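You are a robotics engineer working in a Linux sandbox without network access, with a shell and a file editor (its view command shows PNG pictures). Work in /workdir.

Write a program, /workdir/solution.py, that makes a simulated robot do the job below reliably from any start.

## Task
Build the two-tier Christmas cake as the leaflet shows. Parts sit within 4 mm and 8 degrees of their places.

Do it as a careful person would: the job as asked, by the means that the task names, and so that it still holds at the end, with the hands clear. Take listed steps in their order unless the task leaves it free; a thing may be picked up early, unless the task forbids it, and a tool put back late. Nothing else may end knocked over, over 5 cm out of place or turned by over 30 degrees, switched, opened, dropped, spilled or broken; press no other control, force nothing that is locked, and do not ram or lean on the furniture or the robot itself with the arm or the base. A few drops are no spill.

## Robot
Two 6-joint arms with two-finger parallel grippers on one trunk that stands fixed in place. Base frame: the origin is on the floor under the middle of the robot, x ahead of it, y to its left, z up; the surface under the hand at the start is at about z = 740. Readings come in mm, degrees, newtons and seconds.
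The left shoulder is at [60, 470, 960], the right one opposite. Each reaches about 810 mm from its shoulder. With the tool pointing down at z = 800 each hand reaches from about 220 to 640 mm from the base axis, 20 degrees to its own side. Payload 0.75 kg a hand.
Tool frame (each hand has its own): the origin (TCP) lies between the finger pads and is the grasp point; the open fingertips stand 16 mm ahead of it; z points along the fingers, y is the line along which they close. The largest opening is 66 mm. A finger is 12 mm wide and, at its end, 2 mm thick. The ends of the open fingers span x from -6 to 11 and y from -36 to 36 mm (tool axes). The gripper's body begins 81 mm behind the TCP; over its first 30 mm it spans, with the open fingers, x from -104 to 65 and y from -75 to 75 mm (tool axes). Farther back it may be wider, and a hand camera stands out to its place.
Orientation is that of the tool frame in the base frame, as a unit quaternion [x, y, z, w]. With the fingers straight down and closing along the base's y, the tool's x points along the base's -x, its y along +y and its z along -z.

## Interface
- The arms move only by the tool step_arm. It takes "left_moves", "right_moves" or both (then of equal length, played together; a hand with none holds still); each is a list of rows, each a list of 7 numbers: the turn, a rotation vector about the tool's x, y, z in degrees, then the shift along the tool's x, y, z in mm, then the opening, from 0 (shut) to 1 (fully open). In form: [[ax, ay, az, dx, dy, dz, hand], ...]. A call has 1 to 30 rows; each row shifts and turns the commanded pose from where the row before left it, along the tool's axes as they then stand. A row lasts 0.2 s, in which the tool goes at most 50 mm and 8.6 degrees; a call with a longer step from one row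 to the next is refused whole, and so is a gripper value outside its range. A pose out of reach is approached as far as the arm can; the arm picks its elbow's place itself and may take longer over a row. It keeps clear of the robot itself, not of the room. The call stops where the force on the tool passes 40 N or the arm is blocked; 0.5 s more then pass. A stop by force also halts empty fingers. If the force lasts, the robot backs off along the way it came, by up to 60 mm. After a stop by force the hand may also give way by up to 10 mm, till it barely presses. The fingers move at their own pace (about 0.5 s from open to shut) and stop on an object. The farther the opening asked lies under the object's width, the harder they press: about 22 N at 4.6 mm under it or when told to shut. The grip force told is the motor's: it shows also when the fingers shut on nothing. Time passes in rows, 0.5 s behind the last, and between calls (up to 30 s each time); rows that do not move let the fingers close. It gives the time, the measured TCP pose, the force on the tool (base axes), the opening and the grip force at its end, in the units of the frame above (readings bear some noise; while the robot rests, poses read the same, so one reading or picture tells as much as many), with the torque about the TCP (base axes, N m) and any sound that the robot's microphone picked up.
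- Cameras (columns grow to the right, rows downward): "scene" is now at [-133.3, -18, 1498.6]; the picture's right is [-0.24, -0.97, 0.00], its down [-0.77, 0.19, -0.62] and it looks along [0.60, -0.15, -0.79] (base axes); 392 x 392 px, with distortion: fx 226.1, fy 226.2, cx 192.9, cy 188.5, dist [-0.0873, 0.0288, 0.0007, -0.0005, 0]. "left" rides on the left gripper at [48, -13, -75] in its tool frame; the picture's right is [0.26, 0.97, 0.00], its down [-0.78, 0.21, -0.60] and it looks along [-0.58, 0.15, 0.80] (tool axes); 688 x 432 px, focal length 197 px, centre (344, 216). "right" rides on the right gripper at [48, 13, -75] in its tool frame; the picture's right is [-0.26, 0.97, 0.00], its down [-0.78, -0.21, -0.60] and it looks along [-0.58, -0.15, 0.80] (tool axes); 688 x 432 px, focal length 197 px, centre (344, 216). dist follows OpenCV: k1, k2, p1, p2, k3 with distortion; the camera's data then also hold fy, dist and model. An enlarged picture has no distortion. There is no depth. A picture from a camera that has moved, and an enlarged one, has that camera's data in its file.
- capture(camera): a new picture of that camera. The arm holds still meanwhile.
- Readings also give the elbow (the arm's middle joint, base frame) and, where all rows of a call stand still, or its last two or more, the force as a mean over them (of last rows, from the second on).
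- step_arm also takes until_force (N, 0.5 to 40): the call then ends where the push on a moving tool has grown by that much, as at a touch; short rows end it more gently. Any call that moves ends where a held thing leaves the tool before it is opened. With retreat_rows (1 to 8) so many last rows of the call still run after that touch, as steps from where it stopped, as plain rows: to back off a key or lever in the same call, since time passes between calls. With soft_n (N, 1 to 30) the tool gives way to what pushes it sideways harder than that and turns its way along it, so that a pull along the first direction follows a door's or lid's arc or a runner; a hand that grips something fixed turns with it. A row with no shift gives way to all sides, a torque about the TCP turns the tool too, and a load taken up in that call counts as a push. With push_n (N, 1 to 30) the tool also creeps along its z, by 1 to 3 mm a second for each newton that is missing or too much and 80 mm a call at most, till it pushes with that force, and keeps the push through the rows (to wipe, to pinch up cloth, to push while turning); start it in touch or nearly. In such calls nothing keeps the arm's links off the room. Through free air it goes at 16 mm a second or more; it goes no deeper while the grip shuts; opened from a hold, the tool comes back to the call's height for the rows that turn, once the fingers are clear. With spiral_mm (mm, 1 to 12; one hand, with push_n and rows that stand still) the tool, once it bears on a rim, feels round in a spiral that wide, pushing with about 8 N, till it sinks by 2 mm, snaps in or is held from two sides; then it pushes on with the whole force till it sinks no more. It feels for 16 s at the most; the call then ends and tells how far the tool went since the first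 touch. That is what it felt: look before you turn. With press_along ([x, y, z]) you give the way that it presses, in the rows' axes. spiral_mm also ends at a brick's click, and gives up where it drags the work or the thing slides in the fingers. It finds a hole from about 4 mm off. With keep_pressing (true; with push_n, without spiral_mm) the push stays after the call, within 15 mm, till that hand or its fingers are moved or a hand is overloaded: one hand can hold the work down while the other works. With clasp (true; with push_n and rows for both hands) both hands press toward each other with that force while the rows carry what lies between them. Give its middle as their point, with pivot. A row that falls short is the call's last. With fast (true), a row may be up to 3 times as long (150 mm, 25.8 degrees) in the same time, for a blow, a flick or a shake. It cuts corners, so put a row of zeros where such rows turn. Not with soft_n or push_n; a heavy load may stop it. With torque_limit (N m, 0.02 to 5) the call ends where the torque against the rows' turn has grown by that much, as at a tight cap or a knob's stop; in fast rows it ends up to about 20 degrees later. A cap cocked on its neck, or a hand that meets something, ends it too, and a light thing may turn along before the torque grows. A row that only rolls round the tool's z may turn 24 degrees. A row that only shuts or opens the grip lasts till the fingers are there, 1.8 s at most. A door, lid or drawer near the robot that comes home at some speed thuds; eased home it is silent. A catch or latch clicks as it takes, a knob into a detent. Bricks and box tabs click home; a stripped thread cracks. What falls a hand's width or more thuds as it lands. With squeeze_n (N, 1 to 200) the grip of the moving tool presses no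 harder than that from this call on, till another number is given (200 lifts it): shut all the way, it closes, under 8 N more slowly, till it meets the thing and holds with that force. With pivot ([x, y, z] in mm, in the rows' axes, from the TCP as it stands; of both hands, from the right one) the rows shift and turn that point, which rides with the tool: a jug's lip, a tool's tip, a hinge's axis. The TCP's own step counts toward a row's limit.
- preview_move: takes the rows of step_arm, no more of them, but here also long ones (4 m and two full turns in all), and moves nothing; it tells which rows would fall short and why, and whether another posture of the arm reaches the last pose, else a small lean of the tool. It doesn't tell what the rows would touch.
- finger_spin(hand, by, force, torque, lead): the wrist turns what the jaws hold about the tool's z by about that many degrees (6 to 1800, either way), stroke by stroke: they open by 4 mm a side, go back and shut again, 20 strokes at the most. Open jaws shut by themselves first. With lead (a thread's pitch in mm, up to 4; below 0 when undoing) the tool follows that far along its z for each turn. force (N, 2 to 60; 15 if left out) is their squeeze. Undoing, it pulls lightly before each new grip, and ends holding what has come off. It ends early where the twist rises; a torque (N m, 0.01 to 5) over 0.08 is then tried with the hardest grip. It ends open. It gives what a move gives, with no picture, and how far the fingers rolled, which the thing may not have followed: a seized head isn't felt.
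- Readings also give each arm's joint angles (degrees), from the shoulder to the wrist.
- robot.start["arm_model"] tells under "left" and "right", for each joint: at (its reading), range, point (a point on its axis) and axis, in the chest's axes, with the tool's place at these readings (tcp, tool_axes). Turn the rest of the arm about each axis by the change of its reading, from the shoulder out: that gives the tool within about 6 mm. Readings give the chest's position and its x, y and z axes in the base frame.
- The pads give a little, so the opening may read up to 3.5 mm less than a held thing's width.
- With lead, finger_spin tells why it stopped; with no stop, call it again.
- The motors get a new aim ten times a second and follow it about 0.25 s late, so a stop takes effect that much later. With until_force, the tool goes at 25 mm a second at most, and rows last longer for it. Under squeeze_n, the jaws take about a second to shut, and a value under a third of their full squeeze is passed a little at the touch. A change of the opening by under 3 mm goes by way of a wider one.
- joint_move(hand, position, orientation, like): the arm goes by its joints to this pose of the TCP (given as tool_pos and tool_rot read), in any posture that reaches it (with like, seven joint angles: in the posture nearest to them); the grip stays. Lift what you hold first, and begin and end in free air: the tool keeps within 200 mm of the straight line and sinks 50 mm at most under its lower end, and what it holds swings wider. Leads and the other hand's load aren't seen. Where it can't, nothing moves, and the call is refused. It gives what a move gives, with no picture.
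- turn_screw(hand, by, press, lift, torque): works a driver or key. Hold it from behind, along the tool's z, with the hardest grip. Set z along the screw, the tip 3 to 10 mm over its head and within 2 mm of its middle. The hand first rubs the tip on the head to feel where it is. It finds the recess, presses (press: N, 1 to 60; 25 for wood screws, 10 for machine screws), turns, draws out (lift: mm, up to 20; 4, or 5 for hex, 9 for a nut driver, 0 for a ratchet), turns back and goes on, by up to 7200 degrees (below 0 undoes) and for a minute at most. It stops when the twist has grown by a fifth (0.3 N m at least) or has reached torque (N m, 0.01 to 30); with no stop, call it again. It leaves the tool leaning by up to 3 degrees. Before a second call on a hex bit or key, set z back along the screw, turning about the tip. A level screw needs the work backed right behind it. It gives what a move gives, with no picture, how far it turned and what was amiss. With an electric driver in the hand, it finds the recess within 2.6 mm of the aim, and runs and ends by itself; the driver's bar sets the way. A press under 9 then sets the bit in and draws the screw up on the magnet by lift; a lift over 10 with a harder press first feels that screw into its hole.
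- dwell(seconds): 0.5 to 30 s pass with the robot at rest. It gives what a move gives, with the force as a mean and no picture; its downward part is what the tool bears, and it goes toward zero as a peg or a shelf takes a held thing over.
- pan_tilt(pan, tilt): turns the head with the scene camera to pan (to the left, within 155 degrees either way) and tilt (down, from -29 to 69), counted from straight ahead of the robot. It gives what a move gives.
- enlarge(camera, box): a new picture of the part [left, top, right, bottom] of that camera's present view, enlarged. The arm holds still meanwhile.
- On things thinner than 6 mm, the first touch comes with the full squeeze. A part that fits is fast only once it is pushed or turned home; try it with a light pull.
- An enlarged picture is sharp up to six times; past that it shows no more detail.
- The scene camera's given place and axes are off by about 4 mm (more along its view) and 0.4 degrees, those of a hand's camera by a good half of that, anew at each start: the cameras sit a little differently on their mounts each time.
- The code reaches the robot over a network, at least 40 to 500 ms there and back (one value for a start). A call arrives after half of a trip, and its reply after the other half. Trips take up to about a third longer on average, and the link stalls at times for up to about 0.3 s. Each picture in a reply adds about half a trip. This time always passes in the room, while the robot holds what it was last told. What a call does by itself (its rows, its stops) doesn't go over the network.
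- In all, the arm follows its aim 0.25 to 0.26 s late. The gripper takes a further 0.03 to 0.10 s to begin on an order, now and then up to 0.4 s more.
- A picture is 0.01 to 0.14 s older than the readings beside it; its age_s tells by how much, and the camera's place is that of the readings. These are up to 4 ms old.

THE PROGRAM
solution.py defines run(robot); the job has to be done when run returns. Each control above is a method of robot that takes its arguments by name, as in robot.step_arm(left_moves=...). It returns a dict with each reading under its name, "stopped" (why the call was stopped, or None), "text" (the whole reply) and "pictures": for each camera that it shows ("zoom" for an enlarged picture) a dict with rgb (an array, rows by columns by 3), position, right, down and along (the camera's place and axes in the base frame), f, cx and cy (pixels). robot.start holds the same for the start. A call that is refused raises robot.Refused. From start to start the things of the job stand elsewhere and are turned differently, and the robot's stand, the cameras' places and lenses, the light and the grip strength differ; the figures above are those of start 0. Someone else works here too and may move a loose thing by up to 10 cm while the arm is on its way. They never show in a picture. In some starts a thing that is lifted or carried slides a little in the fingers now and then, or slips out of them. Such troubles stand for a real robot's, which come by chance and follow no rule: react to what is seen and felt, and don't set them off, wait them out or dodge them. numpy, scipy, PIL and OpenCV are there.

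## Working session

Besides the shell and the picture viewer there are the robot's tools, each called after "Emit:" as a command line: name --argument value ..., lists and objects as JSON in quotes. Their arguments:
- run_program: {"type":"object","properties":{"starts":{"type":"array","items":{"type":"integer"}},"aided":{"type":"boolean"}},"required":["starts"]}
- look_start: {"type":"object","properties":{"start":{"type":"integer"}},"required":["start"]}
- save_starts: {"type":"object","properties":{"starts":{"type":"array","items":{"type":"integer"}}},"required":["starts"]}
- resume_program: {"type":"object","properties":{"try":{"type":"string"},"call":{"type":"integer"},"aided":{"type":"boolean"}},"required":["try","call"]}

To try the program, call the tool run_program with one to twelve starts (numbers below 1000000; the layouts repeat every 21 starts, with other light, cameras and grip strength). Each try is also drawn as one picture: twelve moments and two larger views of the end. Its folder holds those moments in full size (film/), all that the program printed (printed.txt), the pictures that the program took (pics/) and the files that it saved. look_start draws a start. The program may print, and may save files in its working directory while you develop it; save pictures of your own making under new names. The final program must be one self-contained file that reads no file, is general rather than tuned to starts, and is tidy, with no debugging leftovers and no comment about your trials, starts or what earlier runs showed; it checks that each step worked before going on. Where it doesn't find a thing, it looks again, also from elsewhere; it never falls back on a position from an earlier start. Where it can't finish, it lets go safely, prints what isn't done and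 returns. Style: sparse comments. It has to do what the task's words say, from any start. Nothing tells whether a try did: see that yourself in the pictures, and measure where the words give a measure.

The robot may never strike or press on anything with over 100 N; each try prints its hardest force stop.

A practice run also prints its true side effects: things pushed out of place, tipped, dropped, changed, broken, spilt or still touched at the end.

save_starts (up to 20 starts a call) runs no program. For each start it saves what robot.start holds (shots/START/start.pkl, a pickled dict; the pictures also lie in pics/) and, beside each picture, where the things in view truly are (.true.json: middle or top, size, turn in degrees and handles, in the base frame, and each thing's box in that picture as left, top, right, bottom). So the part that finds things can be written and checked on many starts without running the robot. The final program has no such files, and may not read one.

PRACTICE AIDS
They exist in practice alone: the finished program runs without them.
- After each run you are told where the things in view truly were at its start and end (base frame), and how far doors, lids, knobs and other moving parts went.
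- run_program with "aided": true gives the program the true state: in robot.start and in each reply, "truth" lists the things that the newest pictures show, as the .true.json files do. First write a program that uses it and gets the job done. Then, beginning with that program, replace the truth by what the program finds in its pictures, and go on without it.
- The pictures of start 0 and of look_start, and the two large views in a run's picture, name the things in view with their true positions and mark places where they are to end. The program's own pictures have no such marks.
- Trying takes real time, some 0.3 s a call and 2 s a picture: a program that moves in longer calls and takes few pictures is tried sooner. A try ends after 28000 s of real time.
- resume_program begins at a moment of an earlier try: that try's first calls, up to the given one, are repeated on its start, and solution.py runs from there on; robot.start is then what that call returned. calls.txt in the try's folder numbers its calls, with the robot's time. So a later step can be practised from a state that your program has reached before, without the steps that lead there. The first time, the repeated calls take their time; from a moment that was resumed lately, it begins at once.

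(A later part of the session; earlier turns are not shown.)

Emit:
run_program --starts '[2,3,6,8,9,11,12,15,18,20,21,25]'

```text
start 2: the program ran to its end; ended at 1787 s after 1096 calls; force stops 0; side effects: none; picture: runs/020_start2/film.png
truly, at the start (base frame, mm): large iced cake middle [545.0, -164.0, 778.0], turned -84.0 degrees; cake dowel middle [600.0, 158.0, 807.0], turned -90.0 degrees; cake pillar middle [616.0, 234.0, 765.0], turned -55.0 degrees; sugar fir middle [421.0, 234.0, 762.0], turned -62.0 degrees; cake candle middle [388.0, 158.0, 776.0], turned -90.0 degrees; cake dowel middle [600.0, 106.0, 807.0], turned -90.0 degrees; cake pillar middle [521.0, 144.0, 783.0], turned -54.0 degrees; sugar fir middle [356.0, 244.0, 762.0], turned 147.0 degrees; cake candle middle [388.0, 106.0, 776.0], turned -90.0 degrees; cake dowel middle [600.0, 54.0, 807.0], turned -90.0 degrees; cake pillar middle [674.0, 198.0, 765.0], turned -26.0 degrees; sugar fir middle [473.0, 249.0, 762.0], turned 80.0 degrees; cake candle middle [390.0, 56.0, 776.0], turned -90.0 degrees; cake dowel middle [600.0, 2.0, 807.0], turned -90.0 degrees; cake pillar middle [440.0, 109.0, 783.0], turned -60.0 degrees; sugar fir middle [397.0, -98.0, 762.0], turned 100.0 degrees
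truly, at the end (base frame, mm): large iced cake middle [545.0, -164.0, 778.0], turned -84.0 degrees; cake pillar middle [500.0, -128.0, 841.0], turned -176.0 degrees; sugar fir middle [410.0, 237.0, 762.0], turned -53.0 degrees; cake candle middle [388.0, 158.0, 776.0], turned -90.0 degrees; cake pillar middle [590.0, -201.0, 841.0], turned -20.0 degrees; sugar fir middle [464.0, -7.0, 766.0], turned 98.0 degrees; cake candle middle [388.0, 106.0, 776.0], turned -90.0 degrees; cake dowel middle [589.0, -201.0, 820.0], turned -51.0 degrees; cake pillar middle [508.0, -210.0, 841.0], turned 23.0 degrees; sugar fir middle [471.0, 250.0, 762.0], turned 93.0 degrees; cake candle middle [390.0, 56.0, 776.0], turned -90.0 degrees; cake pillar middle [582.0, -120.0, 841.0], turned -161.0 degrees; sugar fir middle [427.0, -157.0, 748.0], turned -15.0 degrees; cake candle middle [388.0, 1.0, 776.0], turned -90.0 degrees; tier plate middle [544.0, -165.0, 878.0], turned 6.0 degrees; small iced cake middle [544.0, -165.0, 896.0], turned 95.0 degrees
[  71] calibrated on 16 pictures, misfit 0.18 px
[ 592] trying again: a pillar is not where it was
[ 718] trying again: a pillar is not where it was
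[ 841] trying again: a pillar is not where it was
[ 895] trying again: a pillar is not where it was
[ 965] trying again: a pillar is not where it was
[1042] trying again: the pillar cannot be made out in the fingers
[1398] trying again: the left arm stopped: stopped in row 7 (left hand): the held thing left the tool; the commanded pose is now the measured one
[1473] trying again: the left arm stopped: stopped in row 7 (left hand): the held thing left the tool; the commanded pose is now the measured one
[1542] trying again: the left arm stopped: stopped in row 7 (left hand): the held thing left the tool; the commanded pose is now the measured one
[1624] trying again: the right arm stopped: stopped in row 4 (right hand): the held thing left the tool; the commanded pose is now the measured one
[1723] trying again: no way to bring the fir to its place
[1745] trying again: the left arm stopped: stopped in row 13 (left hand): the held thing left the tool; the commanded pose is now the measured one
[1787] GAVE UP a fir could not be put in its place
[1787] not in place: 4 candle, 4 fir
[1787] seated 10

start 3: the program ran to its end; ended at 1142 s after 610 calls; force stops 0; side effects: none; picture: runs/020_start3/film.png
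truly, at the start (base frame, mm): large iced cake middle [579.0, -210.0, 778.0], turned -90.0 degrees; cake dowel middle [600.0, 108.0, 807.0], turned -90.0 degrees; cake pillar middle [677.0, 160.0, 765.0], turned -35.0 degrees; sugar fir middle [400.0, 183.0, 762.0], turned 163.0 degrees; cake candle middle [388.0, 108.0, 776.0], turned -90.0 degrees; cake dowel middle [600.0, 56.0, 807.0], turned -90.0 degrees; cake pillar middle [508.0, -2.0, 783.0], turned 88.0 degrees; sugar fir middle [447.0, -2.0, 780.0], turned 92.0 degrees; cake candle middle [388.0, 56.0, 776.0], turned -90.0 degrees; cake dowel middle [600.0, 4.0, 807.0], turned -90.0 degrees; cake pillar middle [374.0, -106.0, 765.0], turned -114.0 degrees; sugar fir middle [533.0, 164.0, 762.0], turned -24.0 degrees; cake candle middle [390.0, 6.0, 776.0], turned -90.0 degrees; cake dowel middle [600.0, -48.0, 807.0], turned -90.0 degrees; cake pillar middle [537.0, 207.0, 765.0], turned -4.0 degrees; sugar fir middle [312.0, 7.0, 762.0], turned 108.0 degrees
truly, at the end (base frame, mm): large iced cake middle [580.0, -209.0, 778.0], turned -90.0 degrees; cake dowel middle [539.0, -250.0, 820.0], turned -175.0 degrees; cake pillar middle [313.0, -75.0, 765.0], turned -54.0 degrees; sugar fir middle [400.0, 183.0, 762.0], turned 163.0 degrees; cake dowel middle [539.0, -168.0, 820.0], turned 167.0 degrees; cake pillar middle [622.0, -167.0, 841.0], turned 6.0 degrees; sugar fir middle [447.0, -2.0, 780.0], turned 92.0 degrees; cake candle middle [388.0, 56.0, 776.0], turned -90.0 degrees; cake pillar middle [621.0, -251.0, 841.0], turned 7.0 degrees; sugar fir middle [533.0, 164.0, 762.0], turned -24.0 degrees; cake candle middle [390.0, 6.0, 776.0], turned -90.0 degrees; cake pillar middle [537.0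, 207.0, 765.0], turned -4.0 degrees; sugar fir middle [312.0, 7.0, 762.0], turned 108.0 degrees; cake candle middle [388.0, -49.0, 776.0], turned -90.0 degrees; tier plate middle [430.0, -554.0, 770.0], turned 16.0 degrees; small iced cake middle [374.0, -254.0, 765.0], turned 61.0 degrees
[  76] calibrated on 16 pictures, misfit 0.14 px
[ 413] trying again: a dowel is not where it was
[ 820] trying again: a pillar is not where it was
[ 889] trying again: a pillar is not where it was
[ 958] trying again: a pillar is not where it was
[1017] trying again: a pillar is not where it was
[1101] trying again: the pillar cannot be made out in the fingers
[1112] trying again: the pillar cannot be made out in the fingers
[1117] GAVE UP a pillar could not be put in its place
[1142] not in place: 1 tier plate, 1 small cake, 4 candle, 4 fir, 2 pillar
[1142] seated 6

start 6: the program ran to its end; ended at 1810 s after 1108 calls; force stops 0; side effects: none; picture: runs/020_start6/film.png
truly, at the start (base frame, mm): large iced cake middle [553.0, -226.0, 778.0], turned -95.0 degrees; cake dowel middle [600.0, 108.0, 807.0], turned -90.0 degrees; cake pillar middle [506.0, 205.0, 765.0], turned -132.0 degrees; sugar fir middle [317.0, 37.0, 762.0], turned -25.0 degrees; cake candle middle [388.0, 108.0, 776.0], turned -90.0 degrees; cake dowel middle [600.0, 56.0, 807.0], turned -90.0 degrees; cake pillar middle [622.0, 186.0, 765.0], turned -106.0 degrees; sugar fir middle [330.0, 167.0, 762.0], turned -143.0 degrees; cake candle middle [388.0, 56.0, 776.0], turned -90.0 degrees; cake dowel middle [600.0, 4.0, 807.0], turned -90.0 degrees; cake pillar middle [438.0, 0.0, 783.0], turned -89.0 degrees; sugar fir middle [416.0, 171.0, 762.0], turned -91.0 degrees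; cake candle middle [390.0, 6.0, 776.0], turned -90.0 degrees; cake dowel middle [600.0, -48.0, 807.0], turned -90.0 degrees; cake pillar middle [472.0, 100.0, 783.0], turned -143.0 degrees; sugar fir middle [659.0, -50.0, 762.0], turned 18.0 degrees
truly, at the end (base frame, mm): large iced cake middle [553.0, -226.0, 778.0], turned -95.0 degrees; cake pillar middle [509.0, -263.0, 841.0], turned -121.0 degrees; sugar fir middle [314.0, 56.0, 762.0], turned 30.0 degrees; cake pillar middle [515.0, -182.0, 841.0], turned 4.0 degrees; sugar fir middle [312.0, -40.0, 762.0], turned 4.0 degrees; sugar fir middle [315.0, 8.0, 762.0], turned -2.0 degrees; cake candle middle [390.0, 6.0, 776.0], turned -90.0 degrees; tier plate middle [552.0, -226.0, 878.0], turned -5.0 degrees; small iced cake middle [553.0, -225.0, 896.0], turned -93.0 degrees; plate board middle [482.0, -488.0, 749.0], turned -85.0 degrees; little fruit cake middle [623.0, 593.0, 783.0], turned -13.0 degrees; little fruit cake middle [623.0, 677.0, 783.0], turned -90.0 degrees
[  72] calibrated on 15 pictures, misfit 0.17 px
[1278] trying again: the right arm stopped: stopped in row 5 (right hand): the held thing left the tool; the commanded pose is now the measured one
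[1414] trying again: the right arm stopped: stopped in row 5 (right hand): the held thing left the tool; the commanded pose is now the measured one
[1480] trying again: the right arm stopped: stopped in row 5 (right hand): the held thing left the tool; the commanded pose is now the measured one
[1548] trying again: the right arm stopped: stopped in row 7 (right hand): the held thing left the tool; the commanded pose is now the measured one
[1627] trying again: the right arm stopped: stopped in row 5 (right hand): the held thing left the tool; the commanded pose is now the measured one
[1767] trying again: the right arm stopped: stopped in row 5 (right hand): the held thing left the tool; the commanded pose is now the measured one
[1810] GAVE UP a fir could not be put in its place
[1810] not in place: 4 candle, 4 fir
[1810] seated 10

start 8: the program ran to its end; ended at 1658 s after 1121 calls; force stops 0; side effects: none; picture: runs/020_start8/film.png
truly, at the start (base frame, mm): large iced cake middle [563.0, -217.0, 778.0], turned -95.0 degrees; cake dowel middle [600.0, 108.0, 807.0], turned -90.0 degrees; cake pillar middle [342.0, 180.0, 765.0], turned 12.0 degrees; sugar fir middle [317.0, -132.0, 762.0], turned 124.0 degrees; cake candle middle [388.0, 108.0, 776.0], turned -90.0 degrees; cake dowel middle [600.0, 56.0, 807.0], turned -90.0 degrees; cake pillar middle [660.0, 85.0, 765.0], turned 65.0 degrees; sugar fir middle [601.0, 165.0, 762.0], turned -24.0 degrees; cake candle middle [388.0, 56.0, 776.0], turned -90.0 degrees; cake dowel middle [600.0, 4.0, 807.0], turned -90.0 degrees; cake pillar middle [311.0, -48.0, 765.0], turned 153.0 degrees; sugar fir middle [472.0, 107.0, 780.0], turned -138.0 degrees; cake candle middle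 [390.0, 6.0, 776.0], turned -90.0 degrees; cake dowel middle [600.0, -48.0, 807.0], turned -90.0 degrees; cake pillar middle [328.0, 64.0, 765.0], turned 107.0 degrees; sugar fir middle [651.0, 171.0, 762.0], turned 146.0 degrees
truly, at the end (base frame, mm): large iced cake middle [563.0, -218.0, 778.0], turned -95.0 degrees; sugar fir middle [607.0, -178.0, 893.0], turned 64.0 degrees; cake candle middle [544.0, -233.0, 936.0], turned -68.0 degrees; cake pillar middle [518.0, -254.0, 841.0], turned -11.0 degrees; sugar fir middle [526.0, -170.0, 893.0], turned 158.0 degrees; cake candle middle [545.0, -197.0, 936.0], turned -37.0 degrees; sugar fir middle [601.0, -260.0, 893.0], turned 98.0 degrees; cake candle middle [580.0, -235.0, 936.0], turned -117.0 degrees; cake pillar middle [526.0, -172.0, 841.0], turned 24.0 degrees; sugar fir middle [518.0, -252.0, 893.0], turned -133.0 degrees; cake candle middle [582.0, -198.0, 936.0], turned -59.0 degrees; tier plate middle [563.0, -215.0, 878.0], turned -5.0 degrees; small iced cake middle [562.0, -215.0, 896.0], turned 88.0 degrees; plate board middle [483.0, -477.0, 749.0], turned -97.0 degrees; little fruit cake middle [623.0, 593.0, 783.0], turned -13.0 degrees; little fruit cake middle [623.0, 677.0, 783.0], turned -90.0 degrees
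[  60] calibrated on 15 pictures, misfit 0.16 px
[1155] trying again: no free way for the right arm
[1658] the cake is built
[1658] seated 18

start 9: the program ran to its end; ended at 1292 s after 796 calls; force stops 0; side effects: none; picture: runs/020_start9/film.png
truly, at the start (base frame, mm): large iced cake middle [525.0, -154.0, 778.0], turned -89.0 degrees; cake dowel middle [550.0, 158.0, 807.0], turned -90.0 degrees; cake pillar middle [351.0, -82.0, 765.0], turned -85.0 degrees; sugar fir middle [279.0, 24.0, 762.0], turned -38.0 degrees; cake candle middle [338.0, 158.0, 776.0], turned -90.0 degrees; cake dowel middle [550.0, 106.0, 807.0], turned -90.0 degrees; cake pillar middle [392.0, 116.0, 783.0], turned -2.0 degrees; sugar fir middle [431.0, 57.0, 780.0], turned -126.0 degrees; cake candle middle [338.0, 106.0, 776.0], turned -90.0 degrees; cake dowel middle [550.0, 54.0, 807.0], turned -90.0 degrees; cake pillar middle [401.0, 253.0, 765.0], turned 51.0 degrees; sugar fir middle [526.0, 216.0, 762.0], turned -120.0 degrees; cake candle middle [340.0, 56.0, 776.0], turned -90.0 degrees; cake dowel middle [550.0, 2.0, 807.0], turned -90.0 degrees; cake pillar middle [452.0, 211.0, 765.0], turned -32.0 degrees; sugar fir middle [278.0, 195.0, 762.0], turned -96.0 degrees
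truly, at the end (base frame, mm): large iced cake middle [525.0, -154.0, 778.0], turned -89.0 degrees; cake dowel middle [483.0, -114.0, 820.0], turned -64.0 degrees; cake pillar middle [565.0, -111.0, 841.0], turned -47.0 degrees; sugar fir middle [417.0, -1.0, 780.0], turned -146.0 degrees; cake candle middle [338.0, 158.0, 776.0], turned -90.0 degrees; cake dowel middle [485.0, -196.0, 820.0], turned -33.0 degrees; sugar fir middle [563.0, -111.0, 893.0], turned -66.0 degrees; cake candle middle [338.0, 106.0, 776.0], turned -90.0 degrees; cake dowel middle [567.0, -193.0, 820.0], turned 173.0 degrees; cake pillar middle [483.0, -113.0, 841.0], turned 105.0 degrees; sugar fir middle [526.0, 216.0, 762.0], turned -120.0 degrees; cake candle middle [340.0, 56.0, 776.0], turned -90.0 degrees; cake dowel middle [565.0, -112.0, 820.0], turned 170.0 degrees; cake pillar middle [485.0, -196.0, 841.0], turned 155.0 degrees; sugar fir middle [278.0, 195.0, 762.0], turned -96.0 degrees; cake candle middle [338.0, 1.0, 776.0], turned -90.0 degrees
[  70] calibrated on 16 pictures, misfit 0.15 px
[1148] trying again: no free way for the right arm
[1226] trying again: no free way for the right arm
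[1234] trying again: no free way for the right arm
[1241] trying again: no free way for the right arm
[1247] trying again: no free way for the right arm
[1254] trying again: no free way for the right arm
[1260] GAVE UP a fir could not be put in its place
[1291] not in place: 4 candle, 3 fir
[1291] seated 11

start 11: the program ran to its end; ended at 2599 s after 1954 calls; force stops 0; side effects: none; picture: runs/020_start11/film.png
truly, at the start (base frame, mm): large iced cake middle [509.0, -175.0, 778.0], turned -87.0 degrees; cake dowel middle [550.0, 158.0, 807.0], turned -90.0 degrees; cake pillar middle [410.0, 235.0, 765.0], turned 8.0 degrees; sugar fir middle [460.0, 245.0, 762.0], turned 141.0 degrees; cake candle middle [338.0, 158.0, 776.0], turned -90.0 degrees; cake dowel middle [550.0, 106.0, 807.0], turned -90.0 degrees; cake pillar middle [613.0, 218.0, 765.0], turned 114.0 degrees; sugar fir middle [250.0, 170.0, 748.0], turned 125.0 degrees; cake candle middle [338.0, 106.0, 776.0], turned -90.0 degrees; cake dowel middle [550.0, 54.0, 807.0], turned -90.0 degrees; cake pillar middle [448.0, 60.0, 783.0], turned -177.0 degrees; sugar fir middle [279.0, -14.0, 762.0], turned -135.0 degrees; cake candle middle [340.0, 56.0, 776.0], turned -90.0 degrees; cake dowel middle [550.0, 2.0, 807.0], turned -90.0 degrees; cake pillar middle [612.0, 68.0, 765.0], turned 129.0 degrees; sugar fir middle [468.0, 137.0, 780.0], turned 54.0 degrees
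truly, at the end (base frame, mm): large iced cake middle [509.0, -175.0, 778.0], turned -87.0 degrees; cake pillar middle [465.0, -136.0, 841.0], turned 58.0 degrees; sugar fir middle [466.0, -136.0, 893.0], turned 44.0 degrees; cake candle middle [493.0, -193.0, 936.0], turned -123.0 degrees; sugar fir middle [470.0, -217.0, 893.0], turned -38.0 degrees; cake candle middle [492.0, -156.0, 936.0], turned -145.0 degrees; cake dowel middle [553.0, -213.0, 820.0], turned -166.0 degrees; cake pillar middle [549.0, -132.0, 841.0], turned 171.0 degrees; sugar fir middle [549.0, -131.0, 893.0], turned 128.0 degrees; cake candle middle [529.0, -193.0, 936.0], turned -124.0 degrees; cake dowel middle [548.0, -132.0, 820.0], turned -108.0 degrees; cake pillar middle [470.0, -218.0, 841.0], turned -145.0 degrees; sugar fir middle [318.0, 0.0, 780.0], turned 107.0 degrees; cake candle middle [528.0, -156.0, 936.0], turned -146.0 degrees; tier plate middle [510.0, -174.0, 878.0], turned 93.0 degrees; small iced cake middle [510.0, -175.0, 896.0], turned 91.0 degrees
[  59] calibrated on 16 pictures, misfit 0.19 px
[1010] trying again: the right arm stopped: stopped in row 7 (right hand): the held thing left the tool; the commanded pose is now the measured one
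[1137] trying again: the left arm stopped: stopped in row 3 (left hand): the held thing left the tool; the commanded pose is now the measured one
[1748] trying again: no fir can be reached
[1774] trying again: no fir can be reached
[1800] trying again: no fir can be reached
[1873] trying again: the left arm stopped: stopped in row 1 (right hand): the held thing left the tool; the commanded pose is now the measured one
[2030] trying again: no fir can be reached
[2212] trying again: the fir does not go on
[2280] trying again: the fir does not go on
[2345] trying again: the fir does not go on
[2420] trying again: the fir does not go on
[2488] trying again: the fir does not go on
[2555] trying again: the fir does not go on
[2561] GAVE UP a fir could not be put in its place
[2599] not in place: 1 fir
[2599] seated 17

start 12: the program ran to its end; ended at 1118 s after 747 calls; force stops 0; side effects: none; picture: runs/020_start12/film.png
truly, at the start (base frame, mm): large iced cake middle [505.0, -164.0, 778.0], turned -85.0 degrees; cake dowel middle [550.0, 158.0, 807.0], turned -90.0 degrees; cake pillar middle [634.0, 75.0, 765.0], turned 91.0 degrees; sugar fir middle [308.0, -80.0, 748.0], turned -7.0 degrees; cake candle middle [338.0, 158.0, 776.0], turned -90.0 degrees; cake dowel middle [550.0, 106.0, 807.0], turned -90.0 degrees; cake pillar middle [275.0, 129.0, 765.0], turned -118.0 degrees; sugar fir middle [606.0, 234.0, 762.0], turned 21.0 degrees; cake candle middle [338.0, 106.0, 776.0], turned -90.0 degrees; cake dowel middle [550.0, 54.0, 807.0], turned -90.0 degrees; cake pillar middle [392.0, 86.0, 783.0], turned 83.0 degrees; sugar fir middle [289.0, 230.0, 762.0], turned -88.0 degrees; cake candle middle [340.0, 56.0, 776.0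], turned -90.0 degrees; cake dowel middle [550.0, 2.0, 807.0], turned -90.0 degrees; cake pillar middle [404.0, -3.0, 783.0], turned 23.0 degrees; sugar fir middle [350.0, -83.0, 762.0], turned -3.0 degrees
truly, at the end (base frame, mm): large iced cake middle [505.0, -164.0, 778.0], turned -85.0 degrees; cake dowel middle [460.0, -127.0, 820.0], turned -79.0 degrees; cake pillar middle [460.0, -127.0, 841.0], turned 83.0 degrees; sugar fir middle [308.0, -80.0, 748.0], turned -7.0 degrees; cake candle middle [338.0, 158.0, 776.0], turned -90.0 degrees; cake pillar middle [550.0, -201.0, 841.0], turned 111.0 degrees; sugar fir middle [606.0, 234.0, 762.0], turned 21.0 degrees; cake candle middle [338.0, 106.0, 776.0], turned -90.0 degrees; cake dowel middle [542.0, -120.0, 820.0], turned -148.0 degrees; cake pillar middle [541.0, -120.0, 841.0], turned 148.0 degrees; sugar fir middle [289.0, 230.0, 762.0], turned -88.0 degrees; cake dowel middle [468.0, -208.0, 820.0], turned -141.0 degrees; cake pillar middle [404.0, -3.0, 783.0], turned 23.0 degrees; sugar fir middle [350.0, -83.0, 762.0], turned -3.0 degrees; tier plate middle [447.0, -475.0, 770.0], turned -179.0 degrees; small iced cake middle [307.0, -168.0, 765.0], turned -55.0 degrees
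[  64] calibrated on 16 pictures, misfit 0.16 px
[ 233] trying again: a dowel is not where it was
[ 644] trying again: a pillar is not where it was
[ 844] trying again: a pillar is not where it was
[ 893] trying again: a pillar is not where it was
[ 942] trying again: a pillar is not where it was
[ 990] trying again: a pillar is not where it was
[1037] trying again: a pillar is not where it was
[1084] trying again: a pillar is not where it was
[1118] GAVE UP a pillar could not be put in its place
[1118] not in place: 1 tier plate, 1 small cake, 4 candle, 4 fir, 1 pillar
[1118] seated 7

start 15: the program ran to its end; ended at 1130 s after 711 calls; force stops 0; side effects: none; picture: runs/020_start15/film.png
truly, at the start (base frame, mm): large iced cake middle [516.0, -112.0, 778.0], turned -83.0 degrees; cake dowel middle [550.0, 208.0, 807.0], turned -90.0 degrees; cake pillar middle [321.0, 280.0, 765.0], turned -102.0 degrees; sugar fir middle [259.0, 147.0, 748.0], turned -38.0 degrees; cake candle middle [338.0, 208.0, 776.0], turned -90.0 degrees; cake dowel middle [550.0, 156.0, 807.0], turned -90.0 degrees; cake pillar middle [428.0, 206.0, 783.0], turned -114.0 degrees; sugar fir middle [460.0, 263.0, 762.0], turned -3.0 degrees; cake candle middle [338.0, 156.0, 776.0], turned -90.0 degrees; cake dowel middle [550.0, 104.0, 807.0], turned -90.0 degrees; cake pillar middle [384.0, 122.0, 783.0], turned 47.0 degrees; sugar fir middle [293.0, -45.0, 762.0], turned 149.0 degrees; cake candle middle [340.0, 106.0, 776.0], turned -90.0 degrees; cake dowel middle [550.0, 52.0, 807.0], turned -90.0 degrees; cake pillar middle [480.0, 52.0, 783.0], turned -90.0 degrees; sugar fir middle [514.0, 170.0, 780.0], turned -98.0 degrees
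truly, at the end (base frame, mm): large iced cake middle [518.0, -114.0, 778.0], turned -83.0 degrees; cake dowel middle [554.0, -69.0, 820.0], turned -50.0 degrees; cake pillar middle [481.0, -160.0, 841.0], turned -49.0 degrees; sugar fir middle [259.0, 147.0, 748.0], turned -38.0 degrees; cake candle middle [339.0, 208.0, 776.0], turned -90.0 degrees; cake dowel middle [482.0, -160.0, 820.0], turned -162.0 degrees; cake pillar middle [472.0, -80.0, 841.0], turned -31.0 degrees; sugar fir middle [460.0, 263.0, 762.0], turned -3.0 degrees; cake candle middle [338.0, 156.0, 776.0], turned -90.0 degrees; cake dowel middle [472.0, -79.0, 820.0], turned -25.0 degrees; sugar fir middle [472.0, 48.0, 780.0], turned 28.0 degrees; cake candle middle [341.0, 106.0, 776.0], turned -90.0 degrees; cake dowel middle [564.0, -150.0, 820.0], turned 161.0 degrees; cake pillar middle [553.0, -69.0, 841.0], turned -26.0 degrees; sugar fir middle [554.0, -68.0, 893.0], turned 136.0 degrees; cake candle middle [339.0, 51.0, 776.0], turned -90.0 degrees
[  68] calibrated on 16 pictures, misfit 0.18 px
[1042] trying again: no free way for the right arm
[1051] trying again: no free way for the right arm
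[1060] trying again: no free way for the right arm
[1069] trying again: no free way for the right arm
[1079] trying again: no free way for the right arm
[1088] trying again: no free way for the right arm
[1098] GAVE UP a fir could not be put in its place
[1130] not in place: 4 candle, 3 fir
[1130] seated 11

start 18: the program ran to its end; ended at 647 s after 389 calls; force stops 0; side effects: none; picture: runs/020_start18/film.png
truly, at the start (base frame, mm): large iced cake middle [570.0, -231.0, 778.0], turned -89.0 degrees; cake dowel middle [600.0, 108.0, 807.0], turned -90.0 degrees; cake pillar middle [333.0, 77.0, 765.0], turned -118.0 degrees; sugar fir middle [341.0, -120.0, 762.0], turned 132.0 degrees; cake candle middle [388.0, 108.0, 776.0], turned -90.0 degrees; cake dowel middle [600.0, 56.0, 807.0], turned -90.0 degrees; cake pillar middle [623.0, 167.0, 765.0], turned 29.0 degrees; sugar fir middle [393.0, 171.0, 762.0], turned 5.0 degrees; cake candle middle [388.0, 56.0, 776.0], turned -90.0 degrees; cake dowel middle [600.0, 4.0, 807.0], turned -90.0 degrees; cake pillar middle [558.0, 198.0, 765.0], turned 63.0 degrees; sugar fir middle [567.0, 9.0, 780.0], turned -161.0 degrees; cake candle middle [390.0, 6.0, 776.0], turned -90.0 degrees; cake dowel middle [600.0, -48.0, 807.0], turned -90.0 degrees; cake pillar middle [313.0, -13.0, 765.0], turned -146.0 degrees; sugar fir middle [448.0, 121.0, 780.0], turned 7.0 degrees
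truly, at the end (base frame, mm): large iced cake middle [570.0, -231.0, 778.0], turned -89.0 degrees; cake dowel middle [600.0, 108.0, 807.0], turned -90.0 degrees; cake pillar middle [333.0, 77.0, 765.0], turned -118.0 degrees; sugar fir middle [341.0, -120.0, 762.0], turned 132.0 degrees; cake candle middle [388.0, 108.0, 776.0], turned -90.0 degrees; cake dowel middle [612.0, -271.0, 820.0], turned -54.0 degrees; cake pillar middle [623.0, 167.0, 765.0], turned 29.0 degrees; sugar fir middle [393.0, 171.0, 762.0], turned 5.0 degrees; cake candle middle [388.0, 56.0, 776.0], turned -90.0 degrees; cake dowel middle [610.0, -188.0, 820.0], turned -155.0 degrees; cake pillar middle [558.0, 198.0, 765.0], turned 63.0 degrees; sugar fir middle [567.0, 9.0, 780.0], turned -161.0 degrees; cake candle middle [390.0, 6.0, 776.0], turned -90.0 degrees; cake dowel middle [529.0, -190.0, 820.0], turned 168.0 degrees; cake pillar middle [313.0, -13.0, 765.0], turned -146.0 degrees; sugar fir middle [448.0, 121.0, 780.0], turned 7.0 degrees
[  70] calibrated on 16 pictures, misfit 0.16 px
[ 283] trying again: no dowel can be reached
[ 423] trying again: no dowel can be reached
[ 466] trying again: no dowel can be reached
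[ 519] trying again: no dowel can be reached
[ 551] trying again: no dowel can be reached
[ 584] trying again: no dowel can be reached
[ 615] trying again: no dowel can be reached
[ 647] GAVE UP a dowel could not be put in its place
[ 647] not in place: 1 tier plate, 1 small cake, 1 dowel, 4 candle, 4 fir, 4 pillar
[ 647] seated 3

start 20: the program ran to its end; ended at 711 s after 516 calls; force stops 0; side effects: none; picture: runs/020_start20/film.png
truly, at the start (base frame, mm): large iced cake middle [517.0, -157.0, 778.0], turned -93.0 degrees; cake dowel middle [550.0, 158.0, 807.0], turned -90.0 degrees; cake pillar middle [638.0, 118.0, 765.0], turned -42.0 degrees; sugar fir middle [405.0, 117.0, 780.0], turned -94.0 degrees; cake candle middle [338.0, 158.0, 776.0], turned -90.0 degrees; cake dowel middle [550.0, 106.0, 807.0], turned -90.0 degrees; cake pillar middle [491.0, 167.0, 783.0], turned 92.0 degrees; sugar fir middle [435.0, 227.0, 762.0], turned -79.0 degrees; cake candle middle [338.0, 106.0, 776.0], turned -90.0 degrees; cake dowel middle [550.0, 54.0, 807.0], turned -90.0 degrees; cake pillar middle [272.0, 40.0, 765.0], turned 58.0 degrees; sugar fir middle [627.0, 205.0, 762.0], turned 142.0 degrees; cake candle middle [340.0, 56.0, 776.0], turned -90.0 degrees; cake dowel middle [550.0, 2.0, 807.0], turned -90.0 degrees; cake pillar middle [293.0, 208.0, 765.0], turned 90.0 degrees; sugar fir middle [494.0, 41.0, 780.0], turned 52.0 degrees
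truly, at the end (base frame, mm): large iced cake middle [517.0, -157.0, 778.0], turned -93.0 degrees; cake dowel middle [478.0, -114.0, 820.0], turned -63.0 degrees; cake pillar middle [478.0, -113.0, 841.0], turned -75.0 degrees; sugar fir middle [405.0, 117.0, 780.0], turned -94.0 degrees; cake candle middle [338.0, 158.0, 776.0], turned -90.0 degrees; cake dowel middle [473.0, -195.0, 820.0], turned -28.0 degrees; cake pillar middle [559.0, -119.0, 841.0], turned -16.0 degrees; sugar fir middle [435.0, 227.0, 762.0], turned -79.0 degrees; cake dowel middle [555.0, -200.0, 820.0], turned -64.0 degrees; cake pillar middle [272.0, 40.0, 765.0], turned 58.0 degrees; sugar fir middle [627.0, 205.0, 762.0], turned 142.0 degrees; cake candle middle [340.0, 56.0, 776.0], turned -90.0 degrees; cake dowel middle [559.0, -119.0, 820.0], turned -101.0 degrees; cake pillar middle [556.0, -200.0, 841.0], turned 102.0 degrees; sugar fir middle [494.0, 41.0, 780.0], turned 52.0 degrees; tier plate middle [512.0, -444.0, 770.0], turned 144.0 degrees
[  58] calibrated on 16 pictures, misfit 0.16 px
[ 550] trying again: a pillar is not where it was
[ 676] trying again: no free way for the right arm
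[ 680] trying again: no free way for the right arm
[ 685] trying again: no free way for the right arm
[ 693] trying again: no free way for the right arm
[ 699] trying again: no free way for the right arm
[ 703] trying again: no free way for the right arm
[ 703] GAVE UP a pillar could not be put in its place
[ 711] not in place: 1 tier plate, 1 small cake, 4 candle, 4 fir, 1 pillar
[ 711] seated 7

start 21: the program ran to its end; ended at 1716 s after 1243 calls; force stops 0; side effects: none; picture: runs/020_start21/film.png
truly, at the start (base frame, mm): large iced cake middle [486.0, -165.0, 778.0], turned -93.0 degrees; cake dowel middle [550.0, 158.0, 807.0], turned -90.0 degrees; cake pillar middle [633.0, 94.0, 765.0], turned -99.0 degrees; sugar fir middle [269.0, 214.0, 762.0], turned 161.0 degrees; cake candle middle [338.0, 158.0, 776.0], turned -90.0 degrees; cake dowel middle [550.0, 106.0, 807.0], turned -90.0 degrees; cake pillar middle [359.0, 238.0, 752.0], turned -10.0 degrees; sugar fir middle [511.0, 239.0, 748.0], turned 45.0 degrees; cake candle middle [338.0, 106.0, 776.0], turned -90.0 degrees; cake dowel middle [550.0, 54.0, 807.0], turned -90.0 degrees; cake candle middle [340.0, 56.0, 776.0], turned -90.0 degrees; cake dowel middle [550.0, 2.0, 807.0], turned -90.0 degrees; cake pillar middle [491.0, 95.0, 783.0], turned -172.0 degrees; cake candle middle [338.0, 1.0, 776.0], turned -90.0 degrees; tier plate middle [418.0, -546.0, 770.0], turned 88.0 degrees; small iced cake middle [303.0, -126.0, 765.0], turned 144.0 degrees
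truly, at the end (base frame, mm): large iced cake middle [486.0, -165.0, 778.0], turned -93.0 degrees; cake candle middle [468.0, -178.0, 936.0], turned -59.0 degrees; cake pillar middle [448.0, -121.0, 841.0], turned 165.0 degrees; sugar fir middle [444.0, -201.0, 893.0], turned 140.0 degrees; cake candle middle [470.0, -141.0, 936.0], turned -36.0 degrees; cake pillar middle [443.0, -203.0, 841.0], turned 96.0 degrees; sugar fir middle [526.0, -206.0, 893.0], turned 32.0 degrees; cake candle middle [504.0, -180.0, 936.0], turned -130.0 degrees; sugar fir middle [448.0, -119.0, 893.0], turned 94.0 degrees; cake candle middle [507.0, -143.0, 936.0], turned -80.0 degrees; tier plate middle [487.0, -162.0, 878.0], turned 87.0 degrees; small iced cake middle [487.0, -161.0, 896.0], turned -3.0 degrees; plate board middle [479.0, -458.0, 749.0], turned -86.0 degrees; little fruit cake middle [573.0, 643.0, 783.0], turned -13.0 degrees; little fruit cake middle [573.0, 727.0, 783.0], turned -90.0 degrees
[  60] calibrated on 16 pictures, misfit 0.21 px
[ 764] trying again: the fingers missed the tier plate
[1716] the cake is built
[1716] seated 18

start 25: the program ran to its end; ended at 644 s after 444 calls; force stops 0; side effects: none; picture: runs/020_start25/film.png
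truly, at the start (base frame, mm): large iced cake middle [566.0, -272.0, 778.0], turned -95.0 degrees; cake dowel middle [600.0, 58.0, 807.0], turned -90.0 degrees; cake pillar middle [412.0, 114.0, 765.0], turned -157.0 degrees; sugar fir middle [329.0, 13.0, 762.0], turned -71.0 degrees; cake candle middle [388.0, 58.0, 776.0], turned -90.0 degrees; cake dowel middle [600.0, 6.0, 807.0], turned -90.0 degrees; cake pillar middle [551.0, 34.0, 783.0], turned -101.0 degrees; sugar fir middle [317.0, 59.0, 762.0], turned 72.0 degrees; cake candle middle [388.0, 6.0, 776.0], turned -90.0 degrees; cake dowel middle [600.0, -46.0, 807.0], turned -90.0 degrees; cake pillar middle [327.0, -102.0, 765.0], turned 95.0 degrees; sugar fir middle [601.0, 142.0, 762.0], turned -60.0 degrees; cake candle middle [390.0, -44.0, 776.0], turned -90.0 degrees; cake dowel middle [600.0, -98.0, 807.0], turned -90.0 degrees; cake pillar middle [634.0, -31.0, 783.0], turned -168.0 degrees; sugar fir middle [456.0, 113.0, 762.0], turned -83.0 degrees
truly, at the end (base frame, mm): large iced cake middle [566.0, -272.0, 778.0], turned -95.0 degrees; cake dowel middle [521.0, -310.0, 820.0], turned -17.0 degrees; cake pillar middle [412.0, 114.0, 765.0], turned -157.0 degrees; sugar fir middle [329.0, 13.0, 762.0], turned -71.0 degrees; cake candle middle [388.0, 58.0, 776.0], turned -90.0 degrees; cake dowel middle [529.0, -228.0, 820.0], turned -50.0 degrees; cake pillar middle [605.0, -318.0, 841.0], turned -68.0 degrees; sugar fir middle [317.0, 59.0, 762.0], turned 72.0 degrees; cake candle middle [388.0, 6.0, 776.0], turned -90.0 degrees; cake dowel middle [604.0, -317.0, 820.0], turned -37.0 degrees; cake pillar middle [612.0, -235.0, 841.0], turned 83.0 degrees; sugar fir middle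 [601.0, 142.0, 762.0], turned -60.0 degrees; cake candle middle [390.0, -44.0, 776.0], turned -90.0 degrees; cake dowel middle [611.0, -235.0, 820.0], turned -121.0 degrees; cake pillar middle [479.0, -75.0, 770.0], turned -85.0 degrees; sugar fir middle [456.0, 113.0, 762.0], turned -83.0 degrees
[  59] calibrated on 16 pictures, misfit 0.14 px
[ 573] trying again: the pillar cannot be made out in the fingers
[ 580] trying again: the pillar cannot be made out in the fingers
[ 586] trying again: the pillar cannot be made out in the fingers
[ 593] trying again: the pillar cannot be made out in the fingers
[ 603] trying again: the pillar cannot be made out in the fingers
[ 609] trying again: the pillar cannot be made out in the fingers
[ 614] GAVE UP a pillar could not be put in its place
[ 644] not in place: 1 tier plate, 1 small cake, 4 candle, 4 fir, 2 pillar
[ 644] seated 6
```

```bash
cd /workdir; for k in 2 6 11; do echo "== $k"; grep -n "^\[.*\] \(take\|put\|hand_over\|trying\|  stands\|ODD\|lay_down\)" runs/020_start$k/log.txt | grep -v "dowel\|candle" | sed -n '/take fir/,$p' | cut -c1-150 | sed 's/  */ /g' | head -48; done
```

```text
== 2
743:[1353] take fir tilt 0 left h28 lean70 az-130 c1.0 at [352. 246. 740.]
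754:[1398] trying again: the left arm stopped: stopped in row 7 (left hand): the held thing left the tool; the commanded pose is now the measured one
758:[1440] take fir tilt 0 left h28 lean70 az-90 c1.4 at [468. 251. 740.]
769:[1473] trying again: the left arm stopped: stopped in row 7 (left hand): the held thing left the tool; the commanded pose is now the measured one
773:[1513] take fir tilt 0 left h28 lean70 az-100 c1.5 at [415. 235. 740.]
780:[1542] trying again: the left arm stopped: stopped in row 7 (left hand): the held thing left the tool; the commanded pose is now the measured one
784:[1583] take fir tilt 0 right h28 lean20 az-60 c0.0 at [393. -96. 740.]
795:[1624] trying again: the right arm stopped: stopped in row 4 (right hand): the held thing left the tool; the commanded pose is now the measured on
799:[1664] take fir tilt 0 left h28 lean70 az-120 c1.1 at [352. 245. 740.]
811:[1701] put SEAT left h31 lean70 az-59 c6.5 at [ 577. -117. 870.]
821:[1723] trying again: no way to bring the fir to its place
823:[1732] put rest left h41 lean65 az-101 c0.7 at [460. -2. 758.]
825:[1745] trying again: the left arm stopped: stopped in row 13 (left hand): the held thing left the tool; the commanded pose is now the measured one
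== 6
675:[1239] take fir tilt 0 right h28 lean10 az40 c0.0 at [319. 39. 740.]
684:[1278] trying again: the right arm stopped: stopped in row 5 (right hand): the held thing left the tool; the commanded pose is now the measured on
688:[1321] take fir tilt 0 left h13 lean0 az31 c0.1 at [331. 169. 740.]
695:[1347] put rest left h12 lean1 az23 c1.0 at [310. -38. 740.]
713:[1380] stands True fir off tilt 0.6
715:[1380] take fir tilt 1 right h28 lean10 az-19 c0.0 at [313. -40. 743.]
724:[1414] trying again: the right arm stopped: stopped in row 5 (right hand): the held thing left the tool; the commanded pose is now the measured on
728:[1455] take fir tilt 0 right h28 lean-10 az-140 c0.0 at [315. -38. 740.]
735:[1480] trying again: the right arm stopped: stopped in row 5 (right hand): the held thing left the tool; the commanded pose is now the measured on
739:[1521] take fir tilt 0 right h28 lean-10 az10 c0.0 at [321. 41. 740.]
746:[1548] trying again: the right arm stopped: stopped in row 7 (right hand): the held thing left the tool; the commanded pose is now the measured on
750:[1592] take fir tilt 0 right h28 lean10 az80 c0.0 at [312. 56. 740.]
762:[1627] trying again: the right arm stopped: stopped in row 5 (right hand): the held thing left the tool; the commanded pose is now the measured on
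766:[1670] take fir tilt 0 left h13 lean0 az89 c0.0 at [417. 173. 740.]
775:[1699] put rest left h13 lean-0 az108 c0.1 at [310. 10. 740.]
793:[1731] stands True fir off tilt 0.4
795:[1731] take fir tilt 0 right h28 lean10 az-40 c0.0 at [312. 7. 743.]
805:[1767] trying again: the right arm stopped: stopped in row 5 (right hand): the held thing left the tool; the commanded pose is now the measured on
== 11
705:[ 902] take fir tilt 0 right h28 lean10 az130 c0.0 at [282. -17. 740.]
716:[ 943] put SEAT right h28 lean10 az46 c6.8 at [ 550. -136. 873.]
756:[ 981] stands True fir off [-0.7 -0.1 1.4] tilt 0.7
758:[ 981] take fir tilt 0 right h21 lean40 az60 c2.4 at [472. 134. 758.]
769:[1010] trying again: the right arm stopped: stopped in row 7 (right hand): the held thing left the tool; the commanded pose is now the measured on
773:[1043] take fir tilt 0 right h21 lean50 az70 c0.8 at [474. 135. 758.]
786:[1073] put SEAT right h21 lean51 az108 c3.4 at [ 553. -218. 870.]
826:[1111] stands True fir off [ 1.3 -0.2 1.7] tilt 0.2
828:[1111] take fir tilt 0 left h21 lean50 az50 c0.1 at [464. 242. 740.]
839:[1137] trying again: the left arm stopped: stopped in row 3 (left hand): the held thing left the tool; the commanded pose is now the measured one
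843:[1167] take fir tilt 0 left h21 lean60 az60 c0.3 at [515. 297. 740.]
853:[1188] put SEAT left h23 lean59 az-32 c1.1 at [ 468. -139. 870.]
893:[1224] stands True fir off [0.9 0.5 1.5] tilt 0.1
895:[1224] take fir tilt 109 left h6 lean-100 az26 c0.0 at [272. 177. 755.]
906:[1251] put rest left h6 lean-100 az0 c0.3 at [463. 10. 772.]
916:[1270] stands True fir off tilt 109.5
918:[1270] take fir tilt 109 right h21 lean80 az-3 c2.3 at [461. 12. 775.]
929:[1304] put SEAT right h22 lean80 az68 c3.2 at [ 472. -222. 870.]
969:[1354] stands True fir off [0.5 1. 1.5] tilt 0.5
980:[1386] put SEAT right h47 lean15 az-21 c0.1 at [ 529. -159. 904.]
1071:[1471] put SEAT right h48 lean14 az46 c0.0 at [ 530. -196. 904.]
1133:[1541] put SEAT right h52 lean45 az-43 c0.0 at [ 492. -160. 904.]
1196:[1605] put SEAT right h47 lean44 az7 c0.1 at [ 493. -197. 904.]
1255:[1679] stands False fir off [-4.7 3.1 1.2] tilt 0.3
1257:[1679] stands True fir off [-0.2 -2.4 -0.4] tilt 2.6
1259:[1679] stands True fir off [ 2.9 -2.1 2. ] tilt 0.6
1261:[1679] stands True fir off [4. 2. 2.4] tilt 0.0
1278:[1711] stands False fir off [-4.4 3.4 1.1] tilt 0.1
1282:[1748] trying again: no fir can be reached
1285:[1774] trying again: no fir can be reached
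1288:[1800] trying again: no fir can be reached
1291:[1826] take fir tilt 0 right h28 lean10 az53 c7.5 at [ 551. -136. 871.]
1298:[1850] put SEAT right h28 lean9 az43 c6.8 at [ 554. -139. 873.]
1317:[1865] put rest right h44 lean23 az-3 c0.2 at [322. -2. 758.]
1319:[1873] trying again: the left arm stopped: stopped in row 1 (right hand): the held thing left the tool; the commanded pose is now the measured on
1330:[1930] stands True fir off [-2.4 2.6 0.7] tilt 0.3
1340:[1962] stands False fir off [-3.6 3.2 1.5] tilt 0.3
1342:[1962] stands True fir off [-1.1 -2.1 1.5] tilt 2.9
1344:[1962] stands True fir off [ 3.5 -1.9 2. ] tilt 1.0
1346:[1962] stands False fir off [4. 2.4 2.3] tilt 0.3
1363:[1994] stands False fir off [-3.5 3.3 1.6] tilt 0.5
1365:[1994] stands False fir off [4.3 2. 1.3] tilt 0.5
1369:[2030] trying again: no fir can be reached
1372:[2060] take fir tilt 0 left h28 lean-80 az-67 c9.8 at [ 551. -136. 872.]
1385:[2090] put SEAT left h29 lean-83 az-67 c7.4 at [ 553. -139. 870.]
1434:[2125] stands True fir off [-1.6 3.8 1.7] tilt 2.2
1436:[2125] take fir tilt 1 right h28 lean80 az103 c2.6 at [ 555. -218. 871.]
1445:[2151] put SEAT right h28 lean79 az114 c1.2 at [ 550. -221. 870.]
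```

```bash
cd /workdir && sed -n '675,684p;715,724p' runs/020_start6/log.txt | cut -c1-170 | sed 's/  */ /g'; echo; sed -n '799,825p' runs/020_start2/log.txt | cut -c1-170| sed 's/  */ /g'; echo; for k in 8 9 11 15 21; do grep -A14 "take fir" runs/020_start$k/log.txt | grep "take fir\|0 -> " | cut -c1-100| sed 's/  */ /g' | paste - - | sed "s/^/$k /"; done
```

```text
[1239] take fir tilt 0 right h28 lean10 az40 c0.0 at [319. 39. 740.]
[1258] set_grip right 24 -> 24.1
[1266] fit 448 fir [320.2 39.7 740.3] d [1.4 0.7 0. ] rot [ 0. -0. 0.] tilt 0.1 met [0.75 0.65]
[1270] glide right miss [-0.8 -0.1 1.5] force [ 0.5 0.9 -1.8] q2 64 q4 57
[1270] fit 449 fir [320. 39.4 740.4] d [-0.2 -0.3 0. ] rot [ 0. -0. 0.] tilt 0.1 met [0.61 0.22]
[1273] glide right miss [-0.5 0.4 0.4] force [ 0.6 3.5 -1.1] q2 64 q4 58
[1273] fit 450 fir [319.9 39.4 740.4] d [-0.1 0. 0. ] rot [ 0. -0. 0.] tilt 0.1 met [0.64 0.15]
[1276] set_grip right 0 -> 13.7
[1278] STOPPED stopped in row 5 (right hand): the held thing left the tool; the commanded pose is now the measured one
[1278] trying again: the right arm stopped: stopped in row 5 (right hand): the held thing left the tool; the commanded pose is now the measured one
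[1380] take fir tilt 1 right h28 lean10 az-19 c0.0 at [313. -40. 743.]
[1396] set_grip right 24 -> 23.8
[1403] fit 464 fir [313.2 -40.3 743.4] d [ 0. -0.3 -0. ] rot [-0. -0. -0.] tilt 0.6 met [0.73 0.66]
[1406] glide right miss [-1.2 -0.7 -0.2] force [-1.6 -4.3 -2. ] q2 82 q4 57
[1406] fit 465 fir [312.8 -40.2 743.3] d [-0.5 0.1 -0. ] rot [-0. -0. -0.] tilt 0.6 met [0.68 0.48]
[1409] glide right miss [0.5 1.7 0.8] force [ 1.5 4.5 -1.3] q2 81 q4 57
[1409] fit 466 fir [313. -40.2 743.3] d [ 0.2 0. -0. ] rot [-0. -0. -0.] tilt 0.6 met [0.64 0.51]
[1412] set_grip right 0 -> 11.3
[1414] STOPPED stopped in row 5 (right hand): the held thing left the tool; the commanded pose is now the measured one
[1414] trying again: the right arm stopped: stopped in row 5 (right hand): the held thing left the tool; the commanded pose is now the measured one

[1664] take fir tilt 0 left h28 lean70 az-120 c1.1 at [352. 245. 740.]
[1677] set_grip left 27 -> 27.0
[1685] fit 514 fir [352.4 246.2 740.1] d [0.8 1.5 0. ] rot [-0. 0. -0.] tilt 0.0 met [nan 0.8]
[1687] glide left miss [ 0.3 -0.4 -1.6] force [ 5.3 -0.2 -2.5] q2 104 q4 82
[1690] glide left miss [-1.7 -2. -1.9] force [ 0.2 -0.6 -1.6] q2 106 q4 78
[1690] fit 515 fir [352.8 246.8 740.1] d [0.4 0.6 0. ] rot [-0. 0. -0.] tilt 0.0 met [nan 0.9]
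[1693] glide left miss [-1.3 -1.3 0.2] force [-1.2 -0.3 -0.8] q2 106 q4 78
[1693] fit 516 fir [352.8 246.9 740.1] d [0.1 0.1 0. ] rot [-0. 0. -0.] tilt 0.0 met [ nan 0.85]
[1696] glide left miss [ 0.3 -0.4 0.3] force [-2.2 0.9 0.4] q2 106 q4 78
[1696] fit 517 fir [352.8 247. 740.1] d [-0. 0. 0.] rot [-0. 0. -0.] tilt 0.0 met [ nan 0.89]
[1699] set_grip left 0 -> 13.9
[1701] fit 518 fir (held) [348.6 247.7 766.8] d [-2.6 0.8 -3.4] rot [ 0.6 1.6 -0. ] tilt 2.4 met [ nan 0.95]
[1701] put SEAT left h31 lean70 az-59 c6.5 at [ 577. -117. 870.]
[1723] watch 1
[1723] st 519 ['l', 'r', 's'] d [ 0. -0.1 0. ] yaw -0.0 met [0.3 0.66 0.81]
[1723] st 520 ['l', 'r', 's'] d [ 0.2 -0.2 0. ] yaw -0.0 met [0.31 0.65 0.83]
[1723] st 521 ['l'] d [-0.2 -1.4 1.6] yaw 0.0 met [0.54]
[1723] st 522 ['r'] d [ 0.4 -0.1 -0.3] yaw 0.0 met [0.65]
[1723] st 523 ['s'] d [ 0.2 -0.1 0.2] yaw 0.0 met [0.83]
[1723] fit 524 fir (held) [ 577.3 -117.6 898.8] d [ 0.5 -1. 1.1] rot [-0.2 -0.1 0. ] tilt 0.4 met [ nan 0.31 0.24]
[1723] fit 525 fir (held) [ 576.7 -109.4 887.2] d [ -0.1 7.1 -10.6] rot [-2.8 -4.7 0.1] tilt 5.2 met [1. 0.95 0.87]
[1723] fit 526 dowel [ 576.7 -116.1 756.7] d [ 0.1 0.3 -0. ] rot [-0. 0. 0.] tilt 0.3 met [nan nan nan]
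[1723] trying again: no way to bring the fir to its place
[1730] set_grip left 0 -> 4.6
[1732] put rest left h41 lean65 az-101 c0.7 at [460. -2. 758.]
[1745] STOPPED stopped in row 13 (left hand): the held thing left the tool; the commanded pose is now the measured one
[1745] trying again: the left arm stopped: stopped in row 13 (left hand): the held thing left the tool; the commanded pose is now the measured one

8 [ 876] take fir tilt 0 right h28 lean20 az100 c0.0 at [ 323. -128. 740.]	[ 910] set_grip right 0 -> 14.1
8 [ 958] take fir tilt 0 right h21 lean50 az70 c0.3 at [476. 112. 758.]	[ 973] set_grip right 30 -> 29.8
8 [ 991] set_grip right 0 -> 19.7	[1070] take fir tilt 0 left h21 lean20 az-0 c0.0 at [605. 171. 740.]
8 [1098] set_grip left 0 -> 19.9	[1122] take fir tilt 1 right h21 lean50 az130 c0.0 at [311. -63. 742.]
8 [1134] set_grip right 30 -> 29.6	[1153] set_grip right 0 -> 15.3
8 [1161] set_grip right 0 -> 15.3	[1206] take fir tilt 0 left h21 lean30 az-30 c0.0 at [655. 178. 740.]
8 [1229] set_grip left 0 -> 19.7	[1253] take fir tilt 0 right h21 lean20 az-10 c0.0 at [309. -3. 741.]
8 [1281] set_grip right 0 -> 18.1	
9 [ 987] take fir tilt 0 left h28 lean70 az-120 c0.7 at [431. 58. 758.]	[1020] set_grip left 0 -> 14.0
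9 [1111] take fir tilt 0 right h21 lean-20 az150 c0.0 at [278. 25. 740.]	[1146] set_grip right 0 -> 20.4
9 [1152] set_grip right 0 -> 0.0	[1191] take fir tilt 0 right h21 lean30 az120 c0.0 at [269. 101. 740.]
9 [1224] set_grip right 0 -> 20.0	
11 [ 902] take fir tilt 0 right h28 lean10 az130 c0.0 at [282. -17. 740.]	[ 941] set_grip right 0 -> 15.1
11 [ 981] take fir tilt 0 right h21 lean40 az60 c2.4 at [472. 134. 758.]	[1008] set_grip right 0 -> 21.3
11 [1012] set_grip right 0 -> 0.0	[1043] take fir tilt 0 right h21 lean50 az70 c0.8 at [474. 135. 758.]
11 [1053] set_grip right 30 -> 30.0	[1071] set_grip right 0 -> 21.1
11 [1111] take fir tilt 0 left h21 lean50 az50 c0.1 at [464. 242. 740.]	[1121] set_grip left 30 -> 29.8
11 [1136] set_grip left 0 -> 17.4	[1139] set_grip left 0 -> 0.0
11 [1167] take fir tilt 0 left h21 lean60 az60 c0.3 at [515. 297. 740.]	[1186] set_grip left 0 -> 19.0
11 [1224] take fir tilt 109 left h6 lean-100 az26 c0.0 at [272. 177. 755.]	[1249] set_grip left 0 -> 20.6
11 [1270] take fir tilt 109 right h21 lean80 az-3 c2.3 at [461. 12. 775.]	[1302] set_grip right 0 -> 19.2
11 [1826] take fir tilt 0 right h28 lean10 az53 c7.5 at [ 551. -136. 871.]	[1848] set_grip right 0 -> 14.6
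11 [2060] take fir tilt 0 left h28 lean-80 az-67 c9.8 at [ 551. -136. 872.]	[2088] set_grip left 0 -> 16.1
11 [2125] take fir tilt 1 right h28 lean80 az103 c2.6 at [ 555. -218. 871.]	[2149] set_grip right 0 -> 15.3
15 [ 920] take fir tilt 0 left h28 lean70 az40 c0.3 at [509. 173. 758.]	[ 950] set_grip left 0 -> 15.8
15 [1005] take fir tilt 0 right h21 lean50 az130 c0.0 at [287. -42. 740.]	[1021] set_grip right 30 -> 30.0
15 [1040] set_grip right 0 -> 19.8	[1049] set_grip right 0 -> 19.4
15 [1058] set_grip right 0 -> 19.4	
21 [ 916] take fir tilt 0 left h28 lean70 az-160 c1.0 at [264. 214. 740.]	[ 952] set_grip left 0 -> 15.7
21 [ 998] take fir tilt 0 left h13 lean0 az115 c0.6 at [594. 223. 740.]	[1028] set_grip left 0 -> 20.6
21 [1052] take fir tilt 1 right h21 lean20 az69 c0.0 at [412. 58. 759.]	[1080] set_grip right 0 -> 19.0
21 [1135] take fir tilt 0 left h28 lean40 az50 c0.0 at [553. 214. 740.]	[1159] set_grip left 0 -> 17.1
21 [1219] take fir tilt 109 left h9 lean62 az-39 c2.7 at [523. 225. 755.]	[1254] set_grip left 0 -> 21.0
21 [1283] take fir tilt 0 right h21 lean50 az80 c0.8 at [414. 160. 759.]	[1294] set_grip right 30 -> 30.1
21 [1313] set_grip right 0 -> 19.7	
```

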